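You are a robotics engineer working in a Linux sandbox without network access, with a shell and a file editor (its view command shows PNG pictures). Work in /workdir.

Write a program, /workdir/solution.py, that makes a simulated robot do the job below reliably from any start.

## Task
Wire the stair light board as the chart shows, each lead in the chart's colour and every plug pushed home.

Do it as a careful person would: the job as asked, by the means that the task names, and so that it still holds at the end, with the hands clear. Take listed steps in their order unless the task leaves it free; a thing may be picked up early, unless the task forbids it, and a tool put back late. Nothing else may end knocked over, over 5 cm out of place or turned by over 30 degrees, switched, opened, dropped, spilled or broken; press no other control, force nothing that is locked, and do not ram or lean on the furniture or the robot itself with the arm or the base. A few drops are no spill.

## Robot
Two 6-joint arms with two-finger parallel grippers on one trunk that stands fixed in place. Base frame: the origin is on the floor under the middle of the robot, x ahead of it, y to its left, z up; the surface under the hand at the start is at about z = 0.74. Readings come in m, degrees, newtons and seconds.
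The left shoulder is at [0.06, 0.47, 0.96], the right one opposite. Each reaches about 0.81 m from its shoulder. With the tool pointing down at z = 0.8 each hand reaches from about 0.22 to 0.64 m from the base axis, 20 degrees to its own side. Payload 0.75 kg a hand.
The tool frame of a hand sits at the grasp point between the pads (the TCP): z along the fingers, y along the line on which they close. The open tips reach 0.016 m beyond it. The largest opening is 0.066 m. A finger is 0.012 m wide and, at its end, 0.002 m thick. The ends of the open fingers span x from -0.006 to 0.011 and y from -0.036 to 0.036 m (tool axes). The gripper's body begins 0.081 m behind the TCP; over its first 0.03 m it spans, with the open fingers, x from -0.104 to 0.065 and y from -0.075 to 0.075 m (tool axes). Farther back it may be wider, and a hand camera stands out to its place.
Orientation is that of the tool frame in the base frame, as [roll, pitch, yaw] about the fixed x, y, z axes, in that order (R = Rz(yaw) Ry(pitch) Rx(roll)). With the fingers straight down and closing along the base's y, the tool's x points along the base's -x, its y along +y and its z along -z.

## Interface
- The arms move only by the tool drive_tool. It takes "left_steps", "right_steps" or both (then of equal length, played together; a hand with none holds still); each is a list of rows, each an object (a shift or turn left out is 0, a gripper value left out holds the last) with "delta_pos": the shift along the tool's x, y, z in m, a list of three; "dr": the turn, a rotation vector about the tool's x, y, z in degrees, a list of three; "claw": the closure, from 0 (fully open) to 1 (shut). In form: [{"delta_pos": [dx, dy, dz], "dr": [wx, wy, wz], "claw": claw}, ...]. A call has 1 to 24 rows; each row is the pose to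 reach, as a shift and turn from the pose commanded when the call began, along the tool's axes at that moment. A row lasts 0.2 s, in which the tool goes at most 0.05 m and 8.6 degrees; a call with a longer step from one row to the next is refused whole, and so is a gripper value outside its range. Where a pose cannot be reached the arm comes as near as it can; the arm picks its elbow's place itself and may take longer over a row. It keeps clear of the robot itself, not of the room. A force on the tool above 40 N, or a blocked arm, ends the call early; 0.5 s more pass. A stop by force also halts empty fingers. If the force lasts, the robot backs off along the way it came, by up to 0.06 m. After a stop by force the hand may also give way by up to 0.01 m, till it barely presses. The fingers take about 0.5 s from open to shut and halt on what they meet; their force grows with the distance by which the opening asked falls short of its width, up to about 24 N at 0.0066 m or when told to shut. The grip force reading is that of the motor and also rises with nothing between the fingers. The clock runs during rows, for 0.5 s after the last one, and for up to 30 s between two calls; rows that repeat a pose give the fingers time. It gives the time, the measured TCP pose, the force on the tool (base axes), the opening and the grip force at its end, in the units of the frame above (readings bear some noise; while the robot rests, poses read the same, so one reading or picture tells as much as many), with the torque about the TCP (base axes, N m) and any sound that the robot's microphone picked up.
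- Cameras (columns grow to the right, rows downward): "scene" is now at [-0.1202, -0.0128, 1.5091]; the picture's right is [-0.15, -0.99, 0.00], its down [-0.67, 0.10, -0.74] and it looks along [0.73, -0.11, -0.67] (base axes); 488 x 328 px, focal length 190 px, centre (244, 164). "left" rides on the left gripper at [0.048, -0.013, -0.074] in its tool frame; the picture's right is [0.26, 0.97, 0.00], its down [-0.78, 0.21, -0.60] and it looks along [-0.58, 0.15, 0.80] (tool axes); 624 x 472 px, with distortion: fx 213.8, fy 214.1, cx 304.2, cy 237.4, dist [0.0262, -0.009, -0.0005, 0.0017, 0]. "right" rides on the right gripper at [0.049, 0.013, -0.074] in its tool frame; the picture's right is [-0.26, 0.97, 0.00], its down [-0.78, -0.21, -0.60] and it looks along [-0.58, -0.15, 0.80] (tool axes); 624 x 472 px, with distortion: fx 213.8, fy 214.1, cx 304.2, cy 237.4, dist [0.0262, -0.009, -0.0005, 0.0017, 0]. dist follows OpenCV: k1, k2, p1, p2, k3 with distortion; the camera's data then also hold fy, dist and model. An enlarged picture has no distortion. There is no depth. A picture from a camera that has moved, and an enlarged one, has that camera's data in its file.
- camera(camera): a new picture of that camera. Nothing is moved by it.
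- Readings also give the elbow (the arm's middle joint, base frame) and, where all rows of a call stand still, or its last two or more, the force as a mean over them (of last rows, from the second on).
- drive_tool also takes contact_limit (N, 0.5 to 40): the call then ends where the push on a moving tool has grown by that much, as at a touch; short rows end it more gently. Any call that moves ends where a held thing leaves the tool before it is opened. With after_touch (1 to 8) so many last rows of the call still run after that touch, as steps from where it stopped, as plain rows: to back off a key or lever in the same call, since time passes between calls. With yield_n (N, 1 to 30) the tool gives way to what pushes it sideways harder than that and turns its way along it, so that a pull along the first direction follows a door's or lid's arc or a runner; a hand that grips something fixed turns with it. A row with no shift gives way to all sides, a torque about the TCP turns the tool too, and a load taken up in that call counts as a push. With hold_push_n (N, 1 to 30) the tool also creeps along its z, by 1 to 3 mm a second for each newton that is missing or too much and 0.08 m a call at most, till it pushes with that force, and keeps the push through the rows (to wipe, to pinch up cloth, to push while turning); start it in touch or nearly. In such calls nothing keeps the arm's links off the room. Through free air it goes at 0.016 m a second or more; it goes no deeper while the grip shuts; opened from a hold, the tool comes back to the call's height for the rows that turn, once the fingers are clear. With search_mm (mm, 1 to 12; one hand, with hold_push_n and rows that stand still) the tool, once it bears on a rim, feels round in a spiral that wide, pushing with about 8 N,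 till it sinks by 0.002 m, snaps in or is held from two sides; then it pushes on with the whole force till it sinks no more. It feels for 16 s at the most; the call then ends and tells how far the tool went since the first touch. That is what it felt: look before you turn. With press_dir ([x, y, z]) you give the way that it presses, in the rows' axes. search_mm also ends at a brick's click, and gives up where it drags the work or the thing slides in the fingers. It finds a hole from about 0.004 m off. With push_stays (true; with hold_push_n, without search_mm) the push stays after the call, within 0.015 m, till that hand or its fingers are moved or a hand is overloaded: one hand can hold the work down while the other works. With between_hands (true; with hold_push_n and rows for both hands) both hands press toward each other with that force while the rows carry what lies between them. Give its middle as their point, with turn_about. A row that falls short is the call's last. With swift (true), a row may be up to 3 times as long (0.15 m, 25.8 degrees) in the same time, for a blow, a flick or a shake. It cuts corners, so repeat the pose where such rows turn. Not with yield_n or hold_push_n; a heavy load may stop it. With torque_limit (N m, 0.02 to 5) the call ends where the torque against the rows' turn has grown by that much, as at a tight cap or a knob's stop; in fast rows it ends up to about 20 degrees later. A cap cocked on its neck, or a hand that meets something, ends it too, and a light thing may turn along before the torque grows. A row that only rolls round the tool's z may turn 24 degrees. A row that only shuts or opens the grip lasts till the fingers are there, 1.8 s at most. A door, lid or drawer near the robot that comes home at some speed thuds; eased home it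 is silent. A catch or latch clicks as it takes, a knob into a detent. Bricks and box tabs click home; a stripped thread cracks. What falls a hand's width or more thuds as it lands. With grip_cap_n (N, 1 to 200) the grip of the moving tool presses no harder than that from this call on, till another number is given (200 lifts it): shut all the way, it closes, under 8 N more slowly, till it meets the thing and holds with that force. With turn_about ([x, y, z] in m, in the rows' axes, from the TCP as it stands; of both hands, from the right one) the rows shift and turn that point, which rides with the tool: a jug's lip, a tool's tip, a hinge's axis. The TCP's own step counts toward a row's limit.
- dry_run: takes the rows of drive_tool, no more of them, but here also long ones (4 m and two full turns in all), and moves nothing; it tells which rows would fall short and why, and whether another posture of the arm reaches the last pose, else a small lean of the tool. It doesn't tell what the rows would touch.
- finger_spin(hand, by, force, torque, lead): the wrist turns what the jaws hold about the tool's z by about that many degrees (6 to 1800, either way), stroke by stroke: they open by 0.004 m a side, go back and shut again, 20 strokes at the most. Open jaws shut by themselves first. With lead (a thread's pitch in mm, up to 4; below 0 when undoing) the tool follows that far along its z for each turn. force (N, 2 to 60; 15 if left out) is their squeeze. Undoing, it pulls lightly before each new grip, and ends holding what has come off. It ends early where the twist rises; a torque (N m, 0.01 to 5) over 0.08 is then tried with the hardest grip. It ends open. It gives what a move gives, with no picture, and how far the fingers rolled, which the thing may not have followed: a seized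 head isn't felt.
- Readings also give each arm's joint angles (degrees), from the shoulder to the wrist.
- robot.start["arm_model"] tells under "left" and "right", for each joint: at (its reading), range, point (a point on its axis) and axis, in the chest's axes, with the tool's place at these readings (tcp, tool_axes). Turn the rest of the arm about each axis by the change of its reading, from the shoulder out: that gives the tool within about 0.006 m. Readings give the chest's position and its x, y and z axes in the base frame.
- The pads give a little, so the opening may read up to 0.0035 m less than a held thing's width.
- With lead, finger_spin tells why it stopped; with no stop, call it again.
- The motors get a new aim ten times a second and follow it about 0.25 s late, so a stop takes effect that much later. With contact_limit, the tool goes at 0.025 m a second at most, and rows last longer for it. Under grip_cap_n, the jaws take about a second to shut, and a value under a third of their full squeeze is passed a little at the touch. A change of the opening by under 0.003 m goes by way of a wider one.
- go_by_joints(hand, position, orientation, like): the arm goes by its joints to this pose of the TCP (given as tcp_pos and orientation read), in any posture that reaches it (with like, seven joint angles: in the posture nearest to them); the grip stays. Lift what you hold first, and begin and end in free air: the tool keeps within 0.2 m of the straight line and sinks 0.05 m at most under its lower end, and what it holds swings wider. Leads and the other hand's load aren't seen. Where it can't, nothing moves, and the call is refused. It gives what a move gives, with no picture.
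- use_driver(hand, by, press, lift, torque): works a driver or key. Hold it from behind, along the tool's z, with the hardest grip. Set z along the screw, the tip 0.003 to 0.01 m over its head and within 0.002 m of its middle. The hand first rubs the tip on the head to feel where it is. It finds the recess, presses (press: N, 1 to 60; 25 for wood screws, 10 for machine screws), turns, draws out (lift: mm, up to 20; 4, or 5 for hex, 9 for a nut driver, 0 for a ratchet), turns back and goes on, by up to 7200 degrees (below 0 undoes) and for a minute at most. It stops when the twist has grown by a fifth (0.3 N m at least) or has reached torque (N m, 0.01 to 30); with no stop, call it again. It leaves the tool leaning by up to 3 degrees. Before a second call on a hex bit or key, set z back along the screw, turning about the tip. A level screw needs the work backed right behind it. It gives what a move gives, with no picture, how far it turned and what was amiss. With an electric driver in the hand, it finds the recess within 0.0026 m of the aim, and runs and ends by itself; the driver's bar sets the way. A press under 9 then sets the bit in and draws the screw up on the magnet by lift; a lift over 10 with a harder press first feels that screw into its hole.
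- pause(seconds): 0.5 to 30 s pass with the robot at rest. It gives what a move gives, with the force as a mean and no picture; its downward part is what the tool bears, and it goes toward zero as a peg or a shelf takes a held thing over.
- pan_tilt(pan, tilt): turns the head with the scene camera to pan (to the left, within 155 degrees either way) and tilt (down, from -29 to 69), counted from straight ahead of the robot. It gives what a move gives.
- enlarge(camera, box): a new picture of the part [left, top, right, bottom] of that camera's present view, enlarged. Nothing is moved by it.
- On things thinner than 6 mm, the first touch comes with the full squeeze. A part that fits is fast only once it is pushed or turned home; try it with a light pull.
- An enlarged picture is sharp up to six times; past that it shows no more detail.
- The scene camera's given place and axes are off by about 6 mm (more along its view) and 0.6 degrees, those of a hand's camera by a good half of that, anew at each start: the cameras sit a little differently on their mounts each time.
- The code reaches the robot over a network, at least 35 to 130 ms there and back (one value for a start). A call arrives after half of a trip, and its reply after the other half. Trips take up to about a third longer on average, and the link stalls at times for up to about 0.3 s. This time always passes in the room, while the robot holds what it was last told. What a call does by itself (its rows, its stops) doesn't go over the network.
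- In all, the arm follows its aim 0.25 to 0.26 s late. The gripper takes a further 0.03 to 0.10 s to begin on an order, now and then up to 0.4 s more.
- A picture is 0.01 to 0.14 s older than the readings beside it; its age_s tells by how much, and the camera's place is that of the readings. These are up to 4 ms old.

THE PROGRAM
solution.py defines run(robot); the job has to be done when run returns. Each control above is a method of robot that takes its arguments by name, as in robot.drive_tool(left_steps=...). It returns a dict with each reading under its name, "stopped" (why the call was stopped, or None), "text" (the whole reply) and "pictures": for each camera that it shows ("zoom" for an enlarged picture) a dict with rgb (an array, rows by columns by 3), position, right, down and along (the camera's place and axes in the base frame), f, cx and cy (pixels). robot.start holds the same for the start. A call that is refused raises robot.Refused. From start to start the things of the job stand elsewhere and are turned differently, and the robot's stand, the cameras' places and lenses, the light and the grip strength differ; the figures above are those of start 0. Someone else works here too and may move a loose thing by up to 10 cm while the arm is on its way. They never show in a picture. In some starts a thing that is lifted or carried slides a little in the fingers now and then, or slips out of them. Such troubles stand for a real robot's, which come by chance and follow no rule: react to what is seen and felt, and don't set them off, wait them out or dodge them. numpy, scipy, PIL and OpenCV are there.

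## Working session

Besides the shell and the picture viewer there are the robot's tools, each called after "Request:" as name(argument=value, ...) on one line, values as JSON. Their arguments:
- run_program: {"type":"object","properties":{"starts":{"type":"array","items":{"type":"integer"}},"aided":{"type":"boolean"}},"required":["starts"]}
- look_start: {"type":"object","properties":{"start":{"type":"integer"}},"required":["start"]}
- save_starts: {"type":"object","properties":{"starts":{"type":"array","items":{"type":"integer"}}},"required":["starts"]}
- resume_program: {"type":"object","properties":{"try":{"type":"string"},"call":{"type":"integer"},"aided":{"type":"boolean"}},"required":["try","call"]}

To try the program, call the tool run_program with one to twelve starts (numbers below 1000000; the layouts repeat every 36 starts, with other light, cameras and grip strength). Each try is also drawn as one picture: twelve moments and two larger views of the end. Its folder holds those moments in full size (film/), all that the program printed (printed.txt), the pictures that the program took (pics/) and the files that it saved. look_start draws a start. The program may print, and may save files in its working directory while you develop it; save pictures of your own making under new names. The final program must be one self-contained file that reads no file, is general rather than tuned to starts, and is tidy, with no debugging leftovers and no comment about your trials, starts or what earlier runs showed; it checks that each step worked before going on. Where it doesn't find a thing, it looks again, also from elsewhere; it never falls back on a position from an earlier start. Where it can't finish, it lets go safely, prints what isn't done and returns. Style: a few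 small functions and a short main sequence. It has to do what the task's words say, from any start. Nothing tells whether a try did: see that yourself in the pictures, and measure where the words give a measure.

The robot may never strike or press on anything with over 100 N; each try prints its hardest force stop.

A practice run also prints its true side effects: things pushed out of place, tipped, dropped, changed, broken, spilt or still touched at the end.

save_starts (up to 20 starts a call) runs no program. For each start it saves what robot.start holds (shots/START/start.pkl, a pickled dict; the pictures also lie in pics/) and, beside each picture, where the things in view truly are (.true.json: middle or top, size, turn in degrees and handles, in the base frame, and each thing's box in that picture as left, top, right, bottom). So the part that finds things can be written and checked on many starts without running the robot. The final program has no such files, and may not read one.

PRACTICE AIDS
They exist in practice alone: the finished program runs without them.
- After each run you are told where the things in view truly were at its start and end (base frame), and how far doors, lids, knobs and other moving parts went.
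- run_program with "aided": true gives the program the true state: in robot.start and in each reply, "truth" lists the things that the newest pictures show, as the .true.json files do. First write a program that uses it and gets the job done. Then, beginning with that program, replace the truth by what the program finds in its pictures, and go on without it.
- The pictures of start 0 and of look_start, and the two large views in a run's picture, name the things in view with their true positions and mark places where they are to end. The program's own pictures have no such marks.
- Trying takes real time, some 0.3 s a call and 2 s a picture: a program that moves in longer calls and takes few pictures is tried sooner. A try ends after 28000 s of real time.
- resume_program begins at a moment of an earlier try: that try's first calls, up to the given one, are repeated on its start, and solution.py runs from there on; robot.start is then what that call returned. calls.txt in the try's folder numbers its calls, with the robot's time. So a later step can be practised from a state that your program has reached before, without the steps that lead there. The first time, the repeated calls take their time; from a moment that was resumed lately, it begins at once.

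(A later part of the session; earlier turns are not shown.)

```bash
cd /workdir && cat src/f_work.py
```

```text
# ---------------------------------------------------------------- picking up and carrying


def column(hand, q):
    """The joint angles that lift the hand straight up from these, over all that stands on the table."""
    pose = forward(hand, q)
    x, y, z = apply(pose, PAD)
    return [joints_near(hand, q, pose[:3, :3], PAD, np.array([x, y, max(z, height)])) for height in (0.88, 0.98)]


def joints_for(hand, q, pose):
    return joints_near(hand, q, pose[:3, :3], PAD, apply(pose, PAD))


def backed_off(pose, distance):
    return shifted(pose, -distance * pose[:3, 2])


def go_to(arm, goal):
    """Bring the hand to these joint angles: up, across and down."""
    arm.travel([*column(arm.hand, arm.joints()), *column(arm.hand, goal)[::-1], goal], 0.045)


def park(arm):
    """Rise and go to the parking place by the joints, which also makes the command exact again after a stop."""
    for _ in range(3):
        with suppress(Trouble):
            if apply(arm.pose(), PAD)[2] < 0.95:
                arm.travel(column(arm.hand, arm.joints()), 0.045)
            if not np.allclose(arm.command + arm.offsets, PARKED):
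                arm.swing(PARKED)


def search(rig, scene, centres):
    """Look for loose plugs from above these places, with the hands' cameras."""
    obstacles = scene.obstacles(Plug(np.zeros(3), UP))
    for arm, centre in itertools.product(rig.arms.values(), centres):
        toward = bearing(arm.hand, centre)
        pose = hand_pose(np.r_[centre[:2], 1.02] - 0.06 * level(toward), toward, 0.3)
        q = joints_for(arm.hand, np.clip(inverse(arm.hand, pose), JOINT_LOW + 0.1, JOINT_HIGH - 0.1), pose)
        reached = forward(arm.hand, q)
        if norm(reached[:3, 3] - pose[:3, 3]) < 0.02 and crowding(arm.hand, reached, obstacles) < 1:
            go_to(arm, inverse(arm.hand, backed_off(reached, 0.01)))
            add_loose(arm.look(centre, 0.2), scene)
            park(arm)


def rest_height(way):
    """How high over its floor the middle of a plug is that lies flat or, held up by its cable, on its front."""
    return RADIUS * norm(way[:2]) + BODY / 2 * abs(way[2])


def see_standing(arm, scene, colour, place):
    """A plug in its socket, as the hand's camera shows it, and the gap between the two."""
    hole = np.r_[place[:2], scene.board[2, 3]]
    view = arm.look(hole + BODY / 2 * UP, 0.036)
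    hole, rim = fit_socket(view, hole, 0.003)

    def prior(fit):
        return [*(fit.middle + BODY / 2 * fit.way - hole)[:2] / 0.0003, *fit.way[:2] / 0.03]

    fit, share = max((fit_plug(view, colour, Plug(hole + (BODY / 2 + gap) * UP, -UP), prior)
                      for gap in (0, 0.004, 0.008)), key=lambda result: result[1])
    note('standing', mm(hole - place)[:2], round(rim, 2), round(share, 2), 'gap', mm((fit.middle - hole)[2] - BODY / 2), truth_gap(arm.rig, fit))
    if share < 0.2 and rim > 0.45:  # The socket is in plain view, and empty.
        scene.tried = {name for name in scene.tried if norm(scene.socket(name) - hole) > DISC_RADIUS}
    if min(share, rim) < 0.45:
        raise Trouble(f'the {colour} plug was not made out in its socket')
    return fit, (fit.middle - hole)[2] - BODY / 2


def locate(arm, scene, colour, plug):
    """A plug on the table or in a socket, as the hand's camera shows it; None if it is not there."""
    if stands(plug):
        return see_standing(arm, scene, colour, plug.middle)[0]
    view = arm.look(plug.middle, 0.036)
    floor = plug.middle[2] - rest_height(plug.way)

    def prior(fit):
        return 2 * np.arcsinh([(fit.middle[2] - floor - rest_height(fit.way)) / 0.0015, max(0, fit.way[2]) / 0.03])

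    fit, share = fit_plug(view, colour, plug, prior)
    if share < 0.93:
        seen = [other for other in loose_plugs(view, scene, colour) if norm(other.middle - plug.middle) < 0.025]
        ways = [(guess, unit(sign * level(azimuth_of(guess.way)) - dip * UP))
                for guess in (fit, *seen) for sign in (1, -1) for dip in (0, 0.3, 0.6)]
        guesses = [Plug(view.on_level(view.project(guess.middle), floor + rest_height(way)), way)
                   for guess, way in ways]
        fit, share = max([(fit, share)] + [fit_plug(view, colour, guess, prior) for guess in guesses],
                         key=lambda result: result[1])
    note('locate', mm(fit.middle - plug.middle), fit.way.round(2), round(share, 2), truth_gap(arm.rig, fit))
    return fit if share > 0.55 else None


def hover(arm, scene, colour, plug, grasp):
    """Hover over a plug and locate it; a finger may hide it, so a second look is from farther back."""
    scene.trying = (arm.hand, grasp.q)
    pose = grasp_pose(scene, plug, grasp.across, grasp.angle)[0]
    for distance in (0.03, 0.055):
        go_to(arm, joints_for(arm.hand, grasp.q, backed_off(pose, distance)))
        found = locate(arm, scene, colour, plug)
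        if found:
            return found
    return None


def bar_the_way(arm, scene, plug, grasp):
    """A plug that is elsewhere each time is rolling about: set the fingers down in its path, so that it stops."""
    note('BAR THE WAY')
    pose = grasp_pose(scene, plug, grasp.across, grasp.angle)[0]
    arm.settle(pose[:3, :3], PAD, apply(pose, PAD), 0.003, 0.002)
    arm.rig.call('pause', seconds=25)


def check_hold(arm):
    if not 0.008 < arm.reading('width') < 0.0135:
        raise Trouble(f'the {arm.hand} hand does not hold the plug')


def close_on(arm, scene, plug, grasp):
    """Close in on a plug from a hover and grip it."""
    pose = grasp_pose(scene, plug, grasp.across, grasp.angle)[0]
    arm.settle(pose[:3, :3], PAD, apply(backed_off(pose, 0.014), PAD), 0.002, 0.004)
    for within in ((0.0015, 0.0012), (0.0028, 0.0028)):
        arm.settle(pose[:3, :3], PAD, apply(pose, PAD), *within)
    miss = apply(arm.pose(), PAD) - apply(pose, PAD)
    note('at grasp', mm([miss @ plug.way, miss @ pose[:3, 1], miss @ grasp.across]))
    if abs(miss @ plug.way) > 0.0045 or abs(miss @ pose[:3, 1]) > 0.003 or miss @ grasp.across < -0.003:
        raise Trouble('the fingers did not get round the plug')
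    arm.grip(0)
    held = plug.moved(inv(arm.pose()))
    arm.held, arm.freshly_held = Plug(held.middle * [1, 0, 1], unit(held.way * [1, 0, 1])), True
    note('gripped', arm.reading('width'), told(arm.held))
    check_hold(arm)


def pick_up(arm, scene, colour, plan, anchor=None):
    """Look at the plan's plug from near by, choose the grasp anew and take the plug."""
    plug, pick = plan.plug, plan.pick
    arm.grip(GAP)
    for leave_to_change in (10, 10, 0.25):
        found = hover(arm, scene, colour, plug, pick)
        if not found:
            if len(scene.setbacks) > 1:
                bar_the_way(arm, scene, plug, pick)
            raise Trouble(f'the {colour} plug is not where it was seen')
        plug, before = found, pick
        scene.loose = [(c, plug if c == colour and norm(p.middle - plug.middle) < 0.025 else p) for c, p in scene.loose]
        options = [grasp._replace(cost=grasp.cost + 0.5 * (norm(grasp.q - before.q) > 0.1))
                   for grasp in picks(scene, arm.hand, plug, scene.obstacles(plug), ANY_ANGLE)
                   if norm(grasp.q - before.q) < leave_to_change]
        pick = (pair_up(scene, plug, options, plan.socket, [plan.seat], anchor) if plan.seat
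                else best(Plan(grasp.cost, plug, grasp) for grasp in options)).pick
        if not pick:
            raise Trouble(f'the fingers cannot get at the {colour} plug')
        if norm(pick.q - before.q) < 0.25:
            return close_on(arm, scene, plug, pick)


def carry(arm, goal, places, turned, pace):
    """Take the pads through some places, the hand having made these parts of its turn to the goal's axes."""
    here, path = arm.joints(), []
    for place, part in zip(places, turned):
        q = here + part * (goal - here)
        path.append(joints_near(arm.hand, q, forward(arm.hand, q)[:3, :3], PAD, place))
    arm.travel(path, pace)


def draw_clear(arm, scene, colour):
    """A cable that lies against the board may be caught under its edge: draw it away before lifting it."""
    held = arm.held.moved(arm.pose())
    cable = np.array([plug.middle - back * plug.way for plug in scene.lying(colour) if side_by_side(plug, held)
                      for back in np.linspace(0.03, 0.12, 10)]).reshape(-1, 3)
    against = np.all(np.abs(apply(inv(scene.board), cable)[:, :2]) < BOARD_HALF + 0.012, axis=1)
    if held.middle[2] < BOARD_Z - 0.01 and against.any():
        away = np.sign(apply(inv(scene.board), held.middle)[0]) * scene.board[:3, 0]
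        note('DRAW CLEAR')
        places = apply(arm.pose(), PAD) + 0.025 * UP + np.outer([0.015, 0.08, 0.16], away)
        carry(arm, arm.joints(), places, np.zeros(len(places)), 0.02)


def over_socket(arm, scene, plan):
    """Where the pads are when the pin is a little over the socket."""
    return scene.socket(plan.socket) + 0.022 * UP + forward(arm.hand, plan.seat.q)[:3, :3] @ (PAD - arm.held.tip)


def lay_out(arm, goal, spot, end):
    """Lift the lead clear, let its hanging plug come to rest and touch down, and lay it out from there to the end."""
    start = apply(arm.pose(), PAD)
    lifted, high = (np.r_[place[:2], 1.125] for place in (start, spot))
    carry(arm, goal, [(start + lifted) / 2, lifted, (lifted + high) / 2, high], [0, 0, 0.5, 1], 0.035)
    arm.rig.call('pause', seconds=4.5)
    check_hold(arm)
    parts = np.linspace(0, 1, 7)[:, None]
    carry(arm, goal, spot + (end - spot) * parts ** [1, 1, 1.5], np.ones(len(parts)), 0.022)


def carry_low(arm, scene, goal, end, anchor):
    """Carry a plug to a place over the things on the board, as high as its cable allows."""
    places = np.linspace(apply(arm.pose(), PAD), end, 5)
    spans = norm((places - scene.socket(anchor))[:, :2], axis=1) if anchor else 0
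    places[:, 2] = scene.board[2, 3] + np.clip(0.03 + np.sqrt(np.maximum(0.135 ** 2 - spans ** 2, 0)), 0.065, 0.11)
    carry(arm, goal, [*places, end], [0, 0.15, 0.4, 0.7, 1, 1], 0.025)


def let_go(arm):
    arm.relax()
    arm.grip(GAP)
    arm.held = None
    arm.travel([joints_for(arm.hand, arm.joints(), backed_off(arm.pose(), 0.05))], 0.025)


def put_down(arm, scene, wire):
    """Lower the held plug onto a free place where it can be picked up well, if need be by the other hand."""
    anchor = scene.anchor(wire)
    centre = scene.socket(anchor) if anchor else apply(arm.pose(), PAD)
    plan = near = plan_rest(scene, arm, wire, places_round(scene, centre))
    if near.cost > RISKY and not anchor:
        far = plan_rest(scene, arm, wire, places_between_arms(scene, arm.hand))
        plan = far if far.cost + 4 < near.cost else near
    note('PUT DOWN', told_plan(scene, plan))
    if plan.pick:
        pose = grasp_pose(scene, plan.plug, plan.pick.across, plan.pick.angle)[0]
        lowest = min(apply(pose, arm.held.tip)[2] - 0.002, apply(pose, arm.held.middle)[2] - RADIUS)
        place = apply(pose, PAD) + max(0.001, scene.floor(plan.plug.middle) + 0.001 - lowest) * UP
        if plan is near:
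            carry_low(arm, scene, plan.pick.q, place + 0.01 * UP, anchor)
        else:
            lay_out(arm, plan.pick.q, place + HANG_DROP * UP - 0.08 * plan.plug.way, place + 0.01 * UP)
        arm.settle(pose[:3, :3], PAD, place, 0.01, 0.002)


def lay_back(arm, scene, strand):
    """Grip a toppled loop of cable lightly at this place and swing it over its plugs to the back."""
    socket = min(map(scene.socket, SOCKETS), key=lambda socket: norm(socket - strand))
    hinge = np.array([socket[0], strand[1], socket[2] + 0.04])
    slant = np.arctan2(hinge[0] - strand[0], strand[2] - hinge[2])
    poses = []
    for swing, lean in zip(np.linspace(0, slant + 1.2, 6), np.radians(np.linspace(-10, 30, 6))):
        pose = hand_pose(hinge + about(1, swing) @ (strand - hinge), np.pi, lean)
        poses.append(shifted(pose, -pose[:3, :3] @ (PAD * [1, 1, 0.2])))
    arm.grip(0.03)
    go_to(arm, inverse(arm.hand, poses[0]))
    arm.settle(poses[0][:3, :3], PAD, apply(poses[0], PAD), 0.003, 0.003)
    note('at loop', strand, tell_loop(arm, strand))
    arm.grip(0, force=4)
    note('gripped loop', arm.reading('width'), tell_loop(arm, strand))
    arm.travel([inverse(arm.hand, pose) for pose in poses[1:]], 0.015)
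    note('carried loop', tell_loop(arm, strand))


# ---------------------------------------------------------------- plugging in

def pivot_of(held):
    """The point of a held plug's axis that lies between the pads."""
    return held.middle + ((PAD - held.middle) @ held.way) * held.way


def swivelled(held, way, slide=0.0):
    pivot = pivot_of(held)
    return Plug(pivot + ((held.middle - pivot) @ held.way + slide) * way, way)


def fit_held(sights, tool, guesses, play):
    """The best fit, from these guesses, of a plug that can slide and turn between the pads; and its shares."""
    def fit_from(guess):
        def prior(fit):
            held = fit.moved(inv(tool))
            return [held.middle[1] / 0.001, held.way[1] / 0.02, np.cross(guess.way, held.way)[1] / play,
                    np.cross(guess.way, held.middle - guess.middle)[1] / (0.0006 * len(sights))]

        fit, shares = fit_outline(sights, guess.moved(tool), prior, 0.004)
        return fit.moved(inv(tool)), shares

    return max(map(fit_from, guesses), key=lambda result: sum(result[1]))


def see_from_side(arm, colour, view, hole, points, attempts):
    """The held plug as this view of its hand and one from the other hand, or else the head, show it; or None."""
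    tool = arm.pose_in(view)
    for look in (arm.other.look, arm.rig.overview):
        side = look(points, 0.012)
        beside, rim = fit_socket(side, hole, 0.007)
        sights = [sight_of_held(each, colour, tool) for each in (view, side.at(shifted(side.pose, hole - beside)))]
        for starts in attempts if rim > 0.55 else ():
            held, shares = fit_held(sights, tool, starts, 0.1)
            note('side', look.__name__, told(held), np.round(shares, 2), round(rim, 2), mm(hole - beside))
            if min(shares) > 0.45 and sum(shares) > 1.25:
                note('sure')
                return held
    return None


def see_held(arm, colour, hole, *guesses):
    """Measure how the plug sits between the fingers; gives the socket's place as the same picture has it.

    The hand's own camera hardly shows how far the plug has turned, so another looks on from the side.
    Where a cable hides the plug or the socket, it gives None.
    """
    check_hold(arm)
    plug = arm.held.moved(arm.pose())
    points = [plug.middle - 0.025 * plug.way, plug.tip, hole]
    view = arm.look(points, 0.012)
    seen, rim = fit_socket(view, hole)
    hole, tool = seen if rim > 0.3 else hole, arm.pose_in(view)
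    likely = [swivelled(guess, guess.way, slide) for guess in (arm.held, *guesses) for slide in (0, 0.004, -0.004)]
    slipped = [swivelled(arm.held, about(1, angle) @ UP, slide)
               for slide in (0.004, -0.003, -0.01) for angle in np.radians(range(25, 131, 15))]
    sure = see_from_side(arm, colour, view, hole, points, (likely, slipped))
    sights = [sight_of_held(view, colour, tool)]
    held, (share,) = fit_held(sights, tool, [sure] if sure else likely, 0.012 if sure or arm.freshly_held else 0.04)
    if share < 0.6:
        other, (better,) = fit_held(sights, tool, slipped, 0.06)
        note('wide', told(held), round(share, 2), '->', told(other), round(better, 2))
        held, share = (other, better) if better > share + 0.2 else (held, share)
    note('held', told(held), [round(float(share), 2)], truth_gap(arm.rig, held.moved(tool)))
    if share > 0.45:
        arm.held, arm.freshly_held = held, False
    return hole if share > 0.45 and rim > 0.3 else None


def line_up(arm, colour, hole, axes):
    """Look at the pin and the socket together; gives the socket's place as the camera has it."""
    arm.settle(axes, arm.held.tip, hole + 0.011 * UP, 0.005, 0.005)
    seen = see_held(arm, colour, hole)
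    if seen is None:
        raise Trouble(f'the {colour} plug was not made out over its socket')
    note('socket', mm(seen - hole), 'tip', mm(apply(arm.pose(), arm.held.tip) - seen))
    pivot = pivot_of(arm.held)
    if (not 0.025 < norm(arm.held.tip - pivot) < 0.042 or norm(pivot - PAD) > 0.008
            or angle_between(axes @ arm.held.way, -UP) > 1):
        raise Trouble(f'the {colour} plug has slipped in the fingers')
    return seen


def depth_in(arm, hole):
    return hole[2] - apply(arm.pose(), arm.held.tip)[2]


def at_mouth(arm, hole):
    return norm((apply(arm.pose(), arm.held.tip) - hole)[:2]) < 0.004 or depth_in(arm, hole) > 0.0045


def set_in(arm, hole, axes):
    """Lower the pin onto the socket's rim and slide it on the way it slants, so that it drops into the mouth."""
    ahead = unit((axes @ arm.held.way - 0.15 * axes[:, 2]) * [1, 1, 0])
    arm.settle(axes, arm.held.tip, hole - 0.0012 * ahead + 0.003 * UP, 0.0011, 0.003)
    note('over', mm(apply(arm.pose(), arm.held.tip) - hole), ahead.round(1))
    for along in (-0.0012, 0, 0.0015):
        if depth_in(arm, hole) < 0.0025:
            arm.steer(axes, arm.held.tip, hole + along * ahead - 0.003 * UP, touching=True)
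            note('set in', mm(apply(arm.pose(), arm.held.tip) - hole), truth_gap(arm.rig, arm.held.moved(arm.pose())))


def stand_up(arm, hole, axes):
    """With the pin in the socket's mouth, let the plug pivot upright in a light grip."""
    pivot, pointing = pivot_of(arm.held), axes @ arm.held.way
    length, outward = norm(arm.held.tip - pivot), -unit(pointing * [1, 1, 0])
    slant = angle_between(pointing, -UP)
    arm.grip(0, force=7)
    for slant in np.linspace(slant, 0.04, 2 + int(slant / 0.13))[1:]:
        place = hole + (length - 0.0035) * (np.cos(slant) * UP + np.sin(slant) * outward)
        place[2] = min(place[2], apply(arm.pose(), pivot)[2] + 0.001)
        arm.steer(axes, pivot, place, touching=True)
    if (apply(arm.pose(), pivot) - place) @ outward > 0.002:
        arm.steer(axes, pivot, place, touching=True)
    arm.grip(0)
    note('vaulted', mm((apply(arm.pose(), pivot) - hole) @ outward))


def push_home(arm, hole):
    """Push the held plug straight down, harder and harder, till it snaps in."""
    pivot, axes = pivot_of(arm.held), arm.pose()[:3, :3]
    axes = turn(0.6 * np.cross(axes @ arm.held.way, -UP)) @ axes
    for force in (1, 4, 8, 11, 14, 17, 20, 23):
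        place = apply(arm.pose(), pivot)
        aside = (hole - place) * [1, 1, 0]
        place += aside * max(0, 1 - 0.0005 / max(norm(aside), 1e-6))
        arm.bear(axes, pivot, place - 0.0035 * UP, force)
        note('push', force, mm(apply(arm.pose(), pivot) - hole), mm(depth_in(arm, hole)), arm.reading('force'), truth_gap(arm.rig, arm.held.moved(arm.pose())))
        if arm.rig.snapped:
            arm.bear(axes, pivot, apply(arm.pose(), pivot) - 0.001 * UP, max(force, 12) + 3)
        grounded = apply(arm.pose(), FINGERS)[:, 2].min() < hole[2] + 0.0005
        if arm.rig.snapped or grounded or (force > 1 and depth_in(arm, hole) < 0.003):
            return


def draw_out(arm, most=14):
    """Draw the held plug straight up out of the socket, pulling harder and harder, up to this force."""
    pose = arm.pose()
    for force in range(2, most + 1, 3):
        with suppress(Trouble):
            arm.bear(pose[:3, :3], PAD, np.r_[apply(pose, PAD)[:2], apply(arm.pose(), PAD)[2] + 0.003], -force)
        note('pull', force, mm(arm.pose()[:3, 3] - pose[:3, 3]), arm.reading('force'))
        if arm.pose()[2, 3] > pose[2, 3] + 0.012:
            return
    raise Trouble('the plug does not come out')


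def finish(arm, scene, colour, socket, hole, tolerance):
    """Push a plug whose pin is in the socket home, let go and look at it; tells whether it was left there."""
    scene.standing.add(socket)
    arm.rig.snapped = False
    with suppress(Trouble):
        push_home(arm, hole)
    snapped = arm.rig.snapped
    if not snapped or depth_in(arm, hole) < PIN - 0.003:
        see_held(arm, colour, hole)
    note('pushed', snapped, mm(depth_in(arm, hole)))
    if depth_in(arm, hole) < 0.007:
        scene.standing.remove(socket)
        return False
    gap = 0 if snapped and depth_in(arm, hole) > PIN - 0.003 else PIN - depth_in(arm, hole)
    let_go(arm)
    with suppress(Trouble):
        gap = see_standing(arm, scene, colour, hole)[1]
    if gap < tolerance:
        scene.home.add(socket)
    return True


def plug_in(arm, scene, colour, plan):
    hole, axes = scene.socket(plan.socket), forward(arm.hand, plan.seat.q)[:3, :3]
    scene.trying, sunk = (arm.hand, plan.seat.q), 0
    scene.tried.add(plan.socket)
    for _ in range(4):
        hole = line_up(arm, colour, hole, axes)
        set_in(arm, hole - sunk * (plan.seat.across + UP), axes)
        if at_mouth(arm, hole) and angle_between(axes @ arm.held.way, -UP) > 0.08:
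            stand_up(arm, hole, axes)
            way = unit((apply(inv(arm.pose()), hole - 0.004 * UP) - pivot_of(arm.held)) * [1, 0, 1])
            slanting, arm.held = arm.held, swivelled(arm.held, way, -0.004)
            see_held(arm, colour, hole, slanting)
        note('stood', mm(arm.held.moved(arm.pose()).tip - hole), np.degrees(angle_between(arm.held.moved(arm.pose()).way, -UP)).round())
        upright = angle_between(arm.pose()[:3, :3] @ arm.held.way, -UP) < 0.25
        if upright and at_mouth(arm, hole) and finish(arm, scene, colour, plan.socket, hole, 0.001):
            scene.setbacks = []
            return
        # A pin that is stopped by the rim but seems to be below it is that much nearer to the camera than it looks.
        sunk = np.clip(depth_in(arm, hole), 0, 0.0025)
        draw_out(arm)
    raise Trouble(f'the {colour} plug did not go into {plan.socket}')
```

```bash
cd /workdir && sed -n 223,266p runs/043_start318/notes.txt | cut -c1-220; echo; grep -n "standing\|PRESS\|TROUBLE\|Trouble" runs/043_start337/notes.txt | cut -c1-200
```

```text
[414] snap 4 loose 8 standing 8 home t 520.7
[414] PLAN 4.2 left [0.503 0.366 0.746] th70 g0 (0.6) -> supply L b55 sw15 (3.4) L[-101.   -4.]
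[417] locate [-2.4  0.8 -1.4] [-0.96  0.28 -0.  ] 0.95 TRUE d[ 9. -2. -1.] z0.746 tilt 90/90
[422] at grasp [ 0.1  0.  -0. ]
[423] gripped 0.0109 [ 6.3 -0.  13.8] th 70 piv [ 4.7 -1.8]
[430] side look [ 6.2  0.8 13.8] th 71 piv [ 4.6 -1.9] [0.82 0.52] 0.62 [-0.3 -0.7  0.1]
[430] sure
[430] held [ 5.9  0.9 14.5] th 71 piv [ 4.6 -2.6] [0.84] TRUE d[ 5. -3. -0.] z0.812 tilt 16/15
[430] socket [-0.4 -0.8 -0. ] tip [ 1.7  2.3 10.9]
[431] over [ 1.6 -0.3  2.2] [-0.7  0.7 -0. ]
[432] set in [ 2.2 -1.1 -0.5] TRUE d[ 6. -3. -1.] z0.801 tilt 16/16
[433] set in [ 2.3 -2.5 -0.1] TRUE d[ 6. -2. -0.] z0.801 tilt 15/15
[434] set in [ 2.  -1.4 -0.6] TRUE d[ 6. -2. -0.] z0.801 tilt 15/15
[439] vaulted -0.1
[442] held [ 3.7  1.  15.8] th 51 piv [ 4.2 -3.4] [0.85] TRUE d[ 6. -3. -1.] z0.794 tilt 2/3
[442] stood [ 2.4 -1.4 -8.4] 3.0
[443] push 1 [ 1.5 -1.2 23.8] 9.4 [-5.6, 8.3, 8.3] TRUE d[ 7. -4. -0.] z0.793 tilt 0/2
[444] push 4 [ 1.9 -1.2 23.6] 9.6 [-2.0, 4.9, 10.9] TRUE d[ 8. -4. -1.] z0.793 tilt 0/2
[445] push 8 [ 2.  -1.  21.9] 11.3 [0.4, 2.5, 13.6] TRUE d[ 8. -4. -1.] z0.792 tilt 0/2
[446] HEARD snap
[446] push 11 [ 1.9 -1.1 20.7] 12.5 [1.6, -0.4, 14.7] TRUE d[ 8. -4. -1.] z0.790 tilt 0/2
[447] pushed True 12.6
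[451] standing [ 0.1 -0.2] 0.47 0.69 gap 2.4 TRUE d[ 5. -2. -1.] z0.791 tilt 2/4
[456] board 0.81 0.0 
[459] snap 3 loose 9 standing 8 home t 581.8
[459] PRESS 0.1 left [ 0.357 -0.04   0.79 ] th35 g90 (0.1)
[463] standing [ 0.4 -0. ] 0.58 0.78 gap 2.3 TRUE d[ 6. -2. -0.] z0.791 tilt 2/3
[469] at grasp [ 1.9  0.6 -1.9]
[470] gripped 0.0106 [ 3.2  0.  14.5] th 35 piv [ 3.7 -1.7]
[471] push 1 [-0.3 -0.8 21.4] 11.3 [4.1, -8.2, 1.3] TRUE d[ 6. -2. -0.] z0.791 tilt 1/1
[472] push 4 [-0.1 -1.  21.5] 11.2 [-5.8, 10.3, 10.9] TRUE d[ 6. -3. -0.] z0.791 tilt 0/1
[473] push 8 [-0.1 -1.  21.1] 11.6 [-2.5, 5.4, 14.3] TRUE d[ 6. -2. -1.] z0.791 tilt 1/1
[474] push 11 [-0.3 -1.5 19.9] 12.8 [-5.9, 7.9, 18.0] TRUE d[ 6. -3. -1.] z0.790 tilt 1/1
[475] push 14 [ 0.  -1.8 19.8] 12.8 [0.5, -1.2, 21.8] TRUE d[ 6. -2. -1.] z0.790 tilt 2/1
[476] push 17 [ 0.  -1.9 19.8] 12.8 [-2.5, 3.7, 23.3] TRUE d[ 6. -2. -1.] z0.790 tilt 2/1
[477] push 20 [ 0.  -1.8 19.8] 12.9 [-4.6, 7.1, 23.6] TRUE d[ 6. -2. -1.] z0.790 tilt 2/1
[478] push 23 [ 0.4 -1.7 19.6] 13.1 [-0.9, 0.9, 29.9] TRUE d[ 6. -2. -1.] z0.790 tilt 2/1
[481] held [ 3.   1.  15.2] th 35 piv [ 4.1 -2.2] [0.62] TRUE d[ 38. -27.   1.] z0.787 tilt 108/1
[481] pushed False 13.5
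[485] standing [ 0.5 -0.2] 0.52 0.83 gap 1.5 TRUE d[ 6. -2. -1.] z0.790 tilt 2/3
[490] board 0.82 0.0 
[493] snap 3 loose 9 standing 9 home t 614.5
[493] LANDED (array([ -43.4, -114.8,    6. ]), np.float64(34.9), np.float64(-128.0))
[493] PLAN 3.0 left [ 0.331 -0.017  0.781] th100 g0 (0.2) -> fuse IN b55 sw0 (0.6)

3:[51] snap 12 loose 0 standing 0 home t 66.3
26:[87] standing [0.7 0.3] 0.72 0.92 gap 0.1 TRUE d[-5.  0. -0.] z0.789 tilt 1/1
28:[95] snap 11 loose 1 standing 1 home t 126.1
52:[131] standing [ 0.3 -0.2] 0.75 0.92 gap 0.3 TRUE d[-7. -1. -2.] z0.789 tilt 1/0
54:[139] snap 10 loose 2 standing 2 home t 174.1
77:[174] standing [-0.3 -0.4] 0.73 0.96 gap 0.1 TRUE d[-7. -0. -2.] z0.789 tilt 1/0
79:[182] snap 9 loose 3 standing 3 home t 232.0
103:[222] standing [ 0.6 -0.8] 0.73 0.84 gap 0.0 TRUE d[-4. -1.  0.] z0.788 tilt 0/5
105:[230] snap 8 loose 4 standing 4 home t 282.0
130:[267] standing [0.1 0.1] 0.75 0.73 gap -0.1 TRUE d[-134.  -50.   -2.] z0.789 tilt 0/3
132:[275] snap 7 loose 5 standing 5 home t 339.2
157:[309] standing [-0.1 -0.3] 0.73 0.89 gap -0.2 TRUE d[-142.   22.   -2.] z0.789 tilt 0/3
159:[317] snap 6 loose 6 standing 6 home t 385.2
183:[353] standing [ 0.2 -0.7] 0.65 0.71 gap 3.6 TRUE d[-4.  1. -1.] z0.792 tilt 1/3
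185:[361] snap 5 loose 7 standing 6 home t 444.6
186:[361] PRESS 0.2 left [ 0.385 -0.006  0.79 ] th35 g90 (0.2)
187:[364] standing [ 1.6 -1. ] 0.65 0.84 gap 3.2 TRUE d[-5. -0. -2.] z0.792 tilt 1/3
203:[381] standing [ 1.6 -0.7] 0.48 0.84 gap 1.3 TRUE d[-5. -1. -1.] z0.790 tilt 2/2
205:[389] snap 5 loose 7 standing 7 home t 475.0
230:[426] standing [ 0.6 -1.1] 0.73 0.87 gap 0.3 TRUE d[-5. -1. -0.] z0.789 tilt 1/4
232:[434] snap 4 loose 8 standing 8 home t 518.8
256:[469] standing [-0.5  0.1] 0.57 0.92 gap -0.0 TRUE d[-8.  0. -2.] z0.789 tilt 1/0
258:[477] snap 3 loose 9 standing 9 home t 574.4
284:[512] standing [-0.1  0.2] 0.75 0.91 gap 0.2 TRUE d[-7. -0. -1.] z0.789 tilt 1/1
286:[520] snap 2 loose 10 standing 10 home t 621.2
309:[559] standing [ 0.5 -1.1] 0.73 0.97 gap -0.2 TRUE d[-4.  1. -2.] z0.789 tilt 1/4
311:[567] snap 1 loose 11 standing 11 home t 682.1
336:[602] standing [ 0.1 -0.5] 0.73 0.91 gap 0.1 TRUE d[-7. -2. -1.] z0.789 tilt 1/4
```

```bash
cd /workdir && cat src/g_main.py
```

```text
# ---------------------------------------------------------------- the job

def fetch(rig, scene, wire, plan):
    """Move a plug that lies badly to a better place."""
    note('FETCH', told_plan(scene, plan))
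    scene.fetches += 1
    arm = rig.arms[plan.pick.hand]
    pick_up(arm, scene, wire.colour, plan)
    if not scene.anchor(wire):
        draw_clear(arm, scene, wire.colour)
    put_down(arm, scene, wire)
    let_go(arm)


def begin_wire(arm, scene, wire, plan):
    """Lay the held lead out and put its held plug in."""
    lay_out(arm, plan.seat.q, touch_down(scene, plan.socket, plan.seat, plan.trail), over_socket(arm, scene, plan))
    plug_in(arm, scene, wire.colour, plan)


def first_plug(rig, scene, wire):
    if not scene.lying(wire.colour):
        search(rig, scene, [np.array([0.48, scene.board[1, 3] + y, TABLE_Z]) for y in (0.35, 0, -0.35)])
    plugs = scene.usable(wire)
    plan = best(plan_first(scene, wire, lead) for lead in leads_of(scene.strays(wire)))
    if plan.cost > HOPELESS:
        plan = best(plan_first(scene, wire, lead) for lead in leads_of(plugs))
    note('PLAN', told_plan(scene, plan))
    if plan.cost > HOPELESS + 3 * scene.fetches:
        plan = plan_any(scene, plugs)
        if not plan.pick:
            raise Trouble(f'no {wire.colour} lead is within reach')
        return fetch(rig, scene, wire, plan)
    scene.strangers[wire] = [plug for plug in scene.lying(wire.colour) if not side_by_side(plug, plan.plug)]
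    arm = rig.arms[plan.pick.hand]
    pick_up(arm, scene, wire.colour, plan)
    draw_clear(arm, scene, wire.colour)
    begin_wire(arm, scene, wire, plan)


def lay_again(rig, scene, wire, anchor):
    """Pull a lead's first plug again, to lay the lead down better."""
    scene.setbacks, scene.layings = [], scene.layings + 1
    plan = plan_first(scene, wire, [scene.seated(anchor)])
    note('LAY AGAIN', told_plan(scene, plan))
    if not plan.pick:
        raise Trouble(f'the plug in {anchor} cannot be pulled')
    arm = rig.arms[plan.pick.hand]
    pick_up(arm, scene, wire.colour, plan)
    scene.home.discard(anchor)
    draw_out(arm, 50)
    scene.standing.remove(anchor)
    arm.freshly_held = False
    way_up = column(arm.hand, arm.joints())
    arm.travel(way_up)
    arm.swing(way_up[-1])  # An overload in the pull may have changed the command; this makes it exact again.
    begin_wire(arm, scene, wire, plan)


def free_end(scene, wire, anchor):
    """The loose plug of the lead that is plugged in here: it is near, it lies anew and it has no twin."""
    plugs = scene.lying(wire.colour)
    near = [plug for plug in plugs if norm(plug.middle - scene.socket(anchor)) < TETHER
            and all(norm(plug.middle - other.middle) > 0.008 for other in scene.strangers[wire])]
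    return min(near, default=None, key=lambda plug: norm(plug.middle - scene.socket(anchor))
               + 0.1 * sum(side_by_side(plug, other) for other in plugs))


def second_plug(rig, scene, wire, anchor):
    if not free_end(scene, wire, anchor):
        search(rig, scene, [scene.socket(anchor)])
    plug = free_end(scene, wire, anchor)
    note('LANDED', plug and (mm(plug.moved(inv(scene.board)).middle), mm(norm(plug.middle - scene.socket(anchor))), np.degrees(azimuth_of(plug.moved(inv(scene.board)).way)).round()))
    way_out = plan_any(scene, [plug] if plug else [])
    if way_out.cost > RISKY + 5 * scene.layings or len(scene.setbacks) > 3:
        return lay_again(rig, scene, wire, anchor)
    onward = openings(scene.without([plug]), set(wire.ends) - {anchor})
    plan = plan_into(scene, plug, onward, scene.obstacles(plug), anchor)
    note('PLAN', told_plan(scene, plan))
    if plan.cost > HOPELESS + 3 * scene.fetches or plan.pick.cost > max(RISKY, way_out.cost + 5):
        return fetch(rig, scene, wire, way_out)
    arm = rig.arms[plan.pick.hand]
    pick_up(arm, scene, wire.colour, plan, anchor)
    carry_low(arm, scene, plan.seat.q, over_socket(arm, scene, plan), anchor)
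    plug_in(arm, scene, wire.colour, plan)


def press(rig, scene, wire, socket):
    """Take hold of a plug that stands in its socket and push it home."""
    plan = plan_any(scene, [scene.seated(socket)])
    note('PRESS', told_plan(scene, plan))
    if not plan.pick:
        raise Trouble(f'the plug in {socket} cannot be reached')
    arm = rig.arms[plan.pick.hand]
    pick_up(arm, scene, wire.colour, plan)
    finish(arm, scene, wire.colour, socket, scene.socket(socket), 0.002)
    if socket not in scene.home:
        raise Trouble(f'the plug in {socket} did not go home')


def next_step(rig, scene, wire):
    filled = [end for end in wire.ends if end in scene.standing]
    half_in = [end for end in filled if end not in scene.home]
    if half_in and len(filled) == 1 and scene.setbacks:  # The lead's own cable may lie under the plug.
        lay_again(rig, scene, wire, half_in[0])
    elif half_in:
        press(rig, scene, wire, half_in[0])
    elif scene.anchor(wire):
        second_plug(rig, scene, wire, scene.anchor(wire))
    else:
        first_plug(rig, scene, wire)


def withdraw(arm, scene, wire):
    """Get the hand empty and out of the way, whatever has happened."""
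    if arm.held and arm.reading('width') > 0.002:
        with suppress(Trouble):
            draw_out(arm)
            put_down(arm, scene, wire)
    for _ in range(3):
        with suppress(Trouble):
            if arm.held:
                let_go(arm)
    park(arm)


def lay_wire(rig, scene, wire):
    """Work on one wire, looking the table over after each step, till both its plugs are home."""
    scene.setbacks, scene.layings, scene.fetches = [], 0, 0
    for _ in range(10):
        if scene.home.issuperset(wire.ends):
            return
        snap(rig, scene)
        try:
            next_step(rig, scene, wire)
        except (Trouble, ValueError, cv2.error) as trouble:
            print(f'{wire.colour} lead: {trouble}')
            note('TROUBLE', trouble if isinstance(trouble, Trouble) else traceback.format_exc())
            scene.setbacks.append(scene.trying)
        for arm in rig.arms.values():
            withdraw(arm, scene, wire)
        survey(rig, scene)


def lay_wires(rig, scene):
    """Lay the wires in their order; but a lead that lies on the board is used before others are plugged over it."""
    waiting = list(scene.wires)
    while waiting:
        wire = max(waiting, key=lambda wire: bool(scene.strays(wire)))
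        waiting.remove(wire)
        lay_wire(rig, scene, wire)


def clear_stand(rig, scene):
    """See to it that no loop of cable rests on the robot's stand; tells whether none does."""
    for _ in range(3):
        strand = toppled_strand(rig, scene)
        if strand is None:
            return True
        arm = rig.arms['left' if strand[1] > 0 else 'right']
        with suppress(Trouble):
            lay_back(arm, scene, strand)
        with suppress(Trouble):
            let_go(arm)
        park(arm)
        note('loop after', tell_loop(arm.other, strand))
        survey(rig, scene)
    return False


def set_up(rig):
    """Move the arms out of view, calibrate on the board, read the chart and find the leads."""
    for arm in rig.arms.values():
        park(arm)
    board = calibrate(rig, find_board(rig))
    for arm in rig.arms.values():
        park(arm)
    scene = Scene(board, *read_chart(rig, board))
    survey(rig, scene)
    return scene


def run(robot):
    rig = Rig(robot)
    try:
        scene = set_up(rig)
    except Trouble as trouble:
        print(f'Nothing is wired: {trouble}.')
        return
    for _ in range(2):
        lay_wires(rig, scene)
        clear = clear_stand(rig, scene)
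    if not clear:
        print("Not done: a cable may still rest on the robot's stand.")
    missing = [socket for socket in SOCKETS if socket not in scene.home]
    print(f'Not done: no plug is home in {", ".join(missing)}.' if missing else 'All the leads are plugged home.')
```

```bash
cd /workdir && cat t80.py; python3 t80.py 043_start318:430,442,451,463,481,485 043_start337:353,364,381; sed -n 160,205p runs/043_start337/notes.txt | cut -c1-200
```

```text
exec(open('dev.py').read())
ims=[]
for a in sys.argv[1:]:
    tag,ns=a.split(':'); d,L,S,V=loadrun(tag)
    for n in map(int,ns.split(',')):
        k=max(m for m in V if m<=n); ims.append(label(V[k].rgb[:,:,::-1].copy(),tag[4:]+' %d'%k))
sheet(ims,'v/a.png',3,560)
[317] PLAN 2.9 left [0.425 0.428 0.746] th70 g0 (0.4) -> supply L b55 sw15 (2.3) L[-115.  -20.]
[320] locate [-5.6  3.2 -4.9] [-1.   -0.04 -0.  ] 0.96 TRUE d[-8.  3. -5.] z0.746 tilt 90/90
[325] at grasp [-0.1  0.4 -1.1]
[326] gripped 0.0108 [ 6.2  0.  15.8] th 71 piv [ 5.2 -3.8]
[333] side look [ 5.5  0.3 14.8] th 74 piv [ 4.  -3.3] [0.75 0.97] 1.0 [2.8 0.6 0.2]
[333] sure
[333] held [ 5.2  0.5 15.4] th 73 piv [ 4.1 -3.9] [0.78] TRUE d[-4.  1. -0.] z0.813 tilt 19/18
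[333] socket [2.6 0.6 0.4] tip [-3.3  0.4 11.8]
[334] over [ 1.4 -0.5  4.3] [-0.8  0.6 -0. ]
[335] set in [ 1.5 -0.5 -1.2] TRUE d[-4.  1. -1.] z0.800 tilt 19/18
[336] set in [ 1.8 -1.7 -1.3] TRUE d[-4.  0. -1.] z0.800 tilt 20/17
[337] set in [ 0.8 -1.2 -2.2] TRUE d[-5.  1. -1.] z0.799 tilt 20/17
[342] vaulted -0.1
[344] side look [ 3.6  0.6 15.5] th 53 piv [ 3.9 -3.3] [0.67 0.67] 0.73 [ 3.1 -0.2  0.1]
[344] sure
[344] held [ 3.6  0.6 15.5] th 53 piv [ 3.9 -3.3] [0.72] TRUE d[-5.  1. -1.] z0.795 tilt 1/1
[344] stood [ 0.2 -0.3 -7.7] 1.0
[345] push 1 [-0.1 -0.1 24.8] 8.1 [-5.9, 10.4, 9.8] TRUE d[-4.  1. -0.] z0.794 tilt 1/1
[346] push 4 [-0.1 -0.1 23.5] 9.4 [-6.2, 7.4, 12.7] TRUE d[-4.  1. -1.] z0.793 tilt 1/1
[347] push 8 [-0.1 -0.2 21.8] 11.1 [-5.1, 6.3, 14.7] TRUE d[-4.  1. -1.] z0.792 tilt 0/1
[348] HEARD snap
[348] push 11 [-0.4 -0.8 20.3] 12.6 [-6.2, 9.2, 19.4] TRUE d[-5.  0. -1.] z0.790 tilt 1/1
[349] pushed True 12.7
[353] standing [ 0.2 -0.7] 0.65 0.71 gap 3.6 TRUE d[-4.  1. -1.] z0.792 tilt 1/3
[358] board 0.84 0.0 
[361] snap 5 loose 7 standing 6 home t 444.6
[361] PRESS 0.2 left [ 0.385 -0.006  0.79 ] th35 g90 (0.2)
[364] standing [ 1.6 -1. ] 0.65 0.84 gap 3.2 TRUE d[-5. -0. -2.] z0.792 tilt 1/3
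[366] at grasp [ 0.7  0.2 -0.1]
[367] gripped 0.0105 [ 5.3  0.  13.7] th 35 piv [4.2 0.5]
[368] push 1 [ 1.4 -1.6 22.3] 10.9 [5.1, -8.7, 0.7] TRUE d[-6. -1. -2.] z0.792 tilt 1/1
[369] push 4 [ 1.3 -1.7 21.9] 11.3 [-4.1, 3.4, 12.9] TRUE d[-6. -1. -2.] z0.792 tilt 1/1
[370] push 8 [ 0.9 -1.8 21.2] 12.0 [-3.1, 2.5, 15.1] TRUE d[-6. -1. -2.] z0.791 tilt 1/1
[371] push 11 [ 0.9 -1.7 20.1] 13.1 [-0.1, 0.0, 16.3] TRUE d[-6. -1. -2.] z0.790 tilt 1/1
[372] push 14 [ 0.9 -2.  19.7] 13.6 [-0.1, 0.4, 20.8] TRUE d[-5. -1. -2.] z0.790 tilt 1/1
[373] push 17 [ 0.9 -2.6 19.6] 13.6 [-0.4, 0.8, 23.9] TRUE d[-5. -1. -2.] z0.790 tilt 1/1
[374] push 20 [ 0.9 -2.6 19.5] 13.7 [-0.8, 0.3, 28.1] TRUE d[-5. -1. -2.] z0.790 tilt 1/1
[375] push 23 [ 0.9 -2.8 19.4] 13.8 [2.4, -2.6, 28.1] TRUE d[-5. -1. -2.] z0.790 tilt 2/1
[377] side look [ 5.9  0.4 12.6] th 34 piv [3.7 1.7] [0.52 0.77] 0.63 [ 0.8 -2.9 -0.2]
[377] sure
[377] wide [ 6.1  0.3 11.6] th 35 piv [3.  2.4] 0.58 -> [ 5.1  0.6 13.5] th 41 piv [ 4. -0.] 0.64
[377] held [ 6.1  0.3 11.6] th 35 piv [3.  2.4] [0.58] TRUE d[-6. -0. -2.] z0.790 tilt 2/2
[377] pushed False 12.5
[381] standing [ 1.6 -0.7] 0.48 0.84 gap 1.3 TRUE d[-5. -1. -1.] z0.790 tilt 2/2
[386] board 0.83 0.0 
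[389] snap 5 loose 7 standing 7 home t 475.0
```

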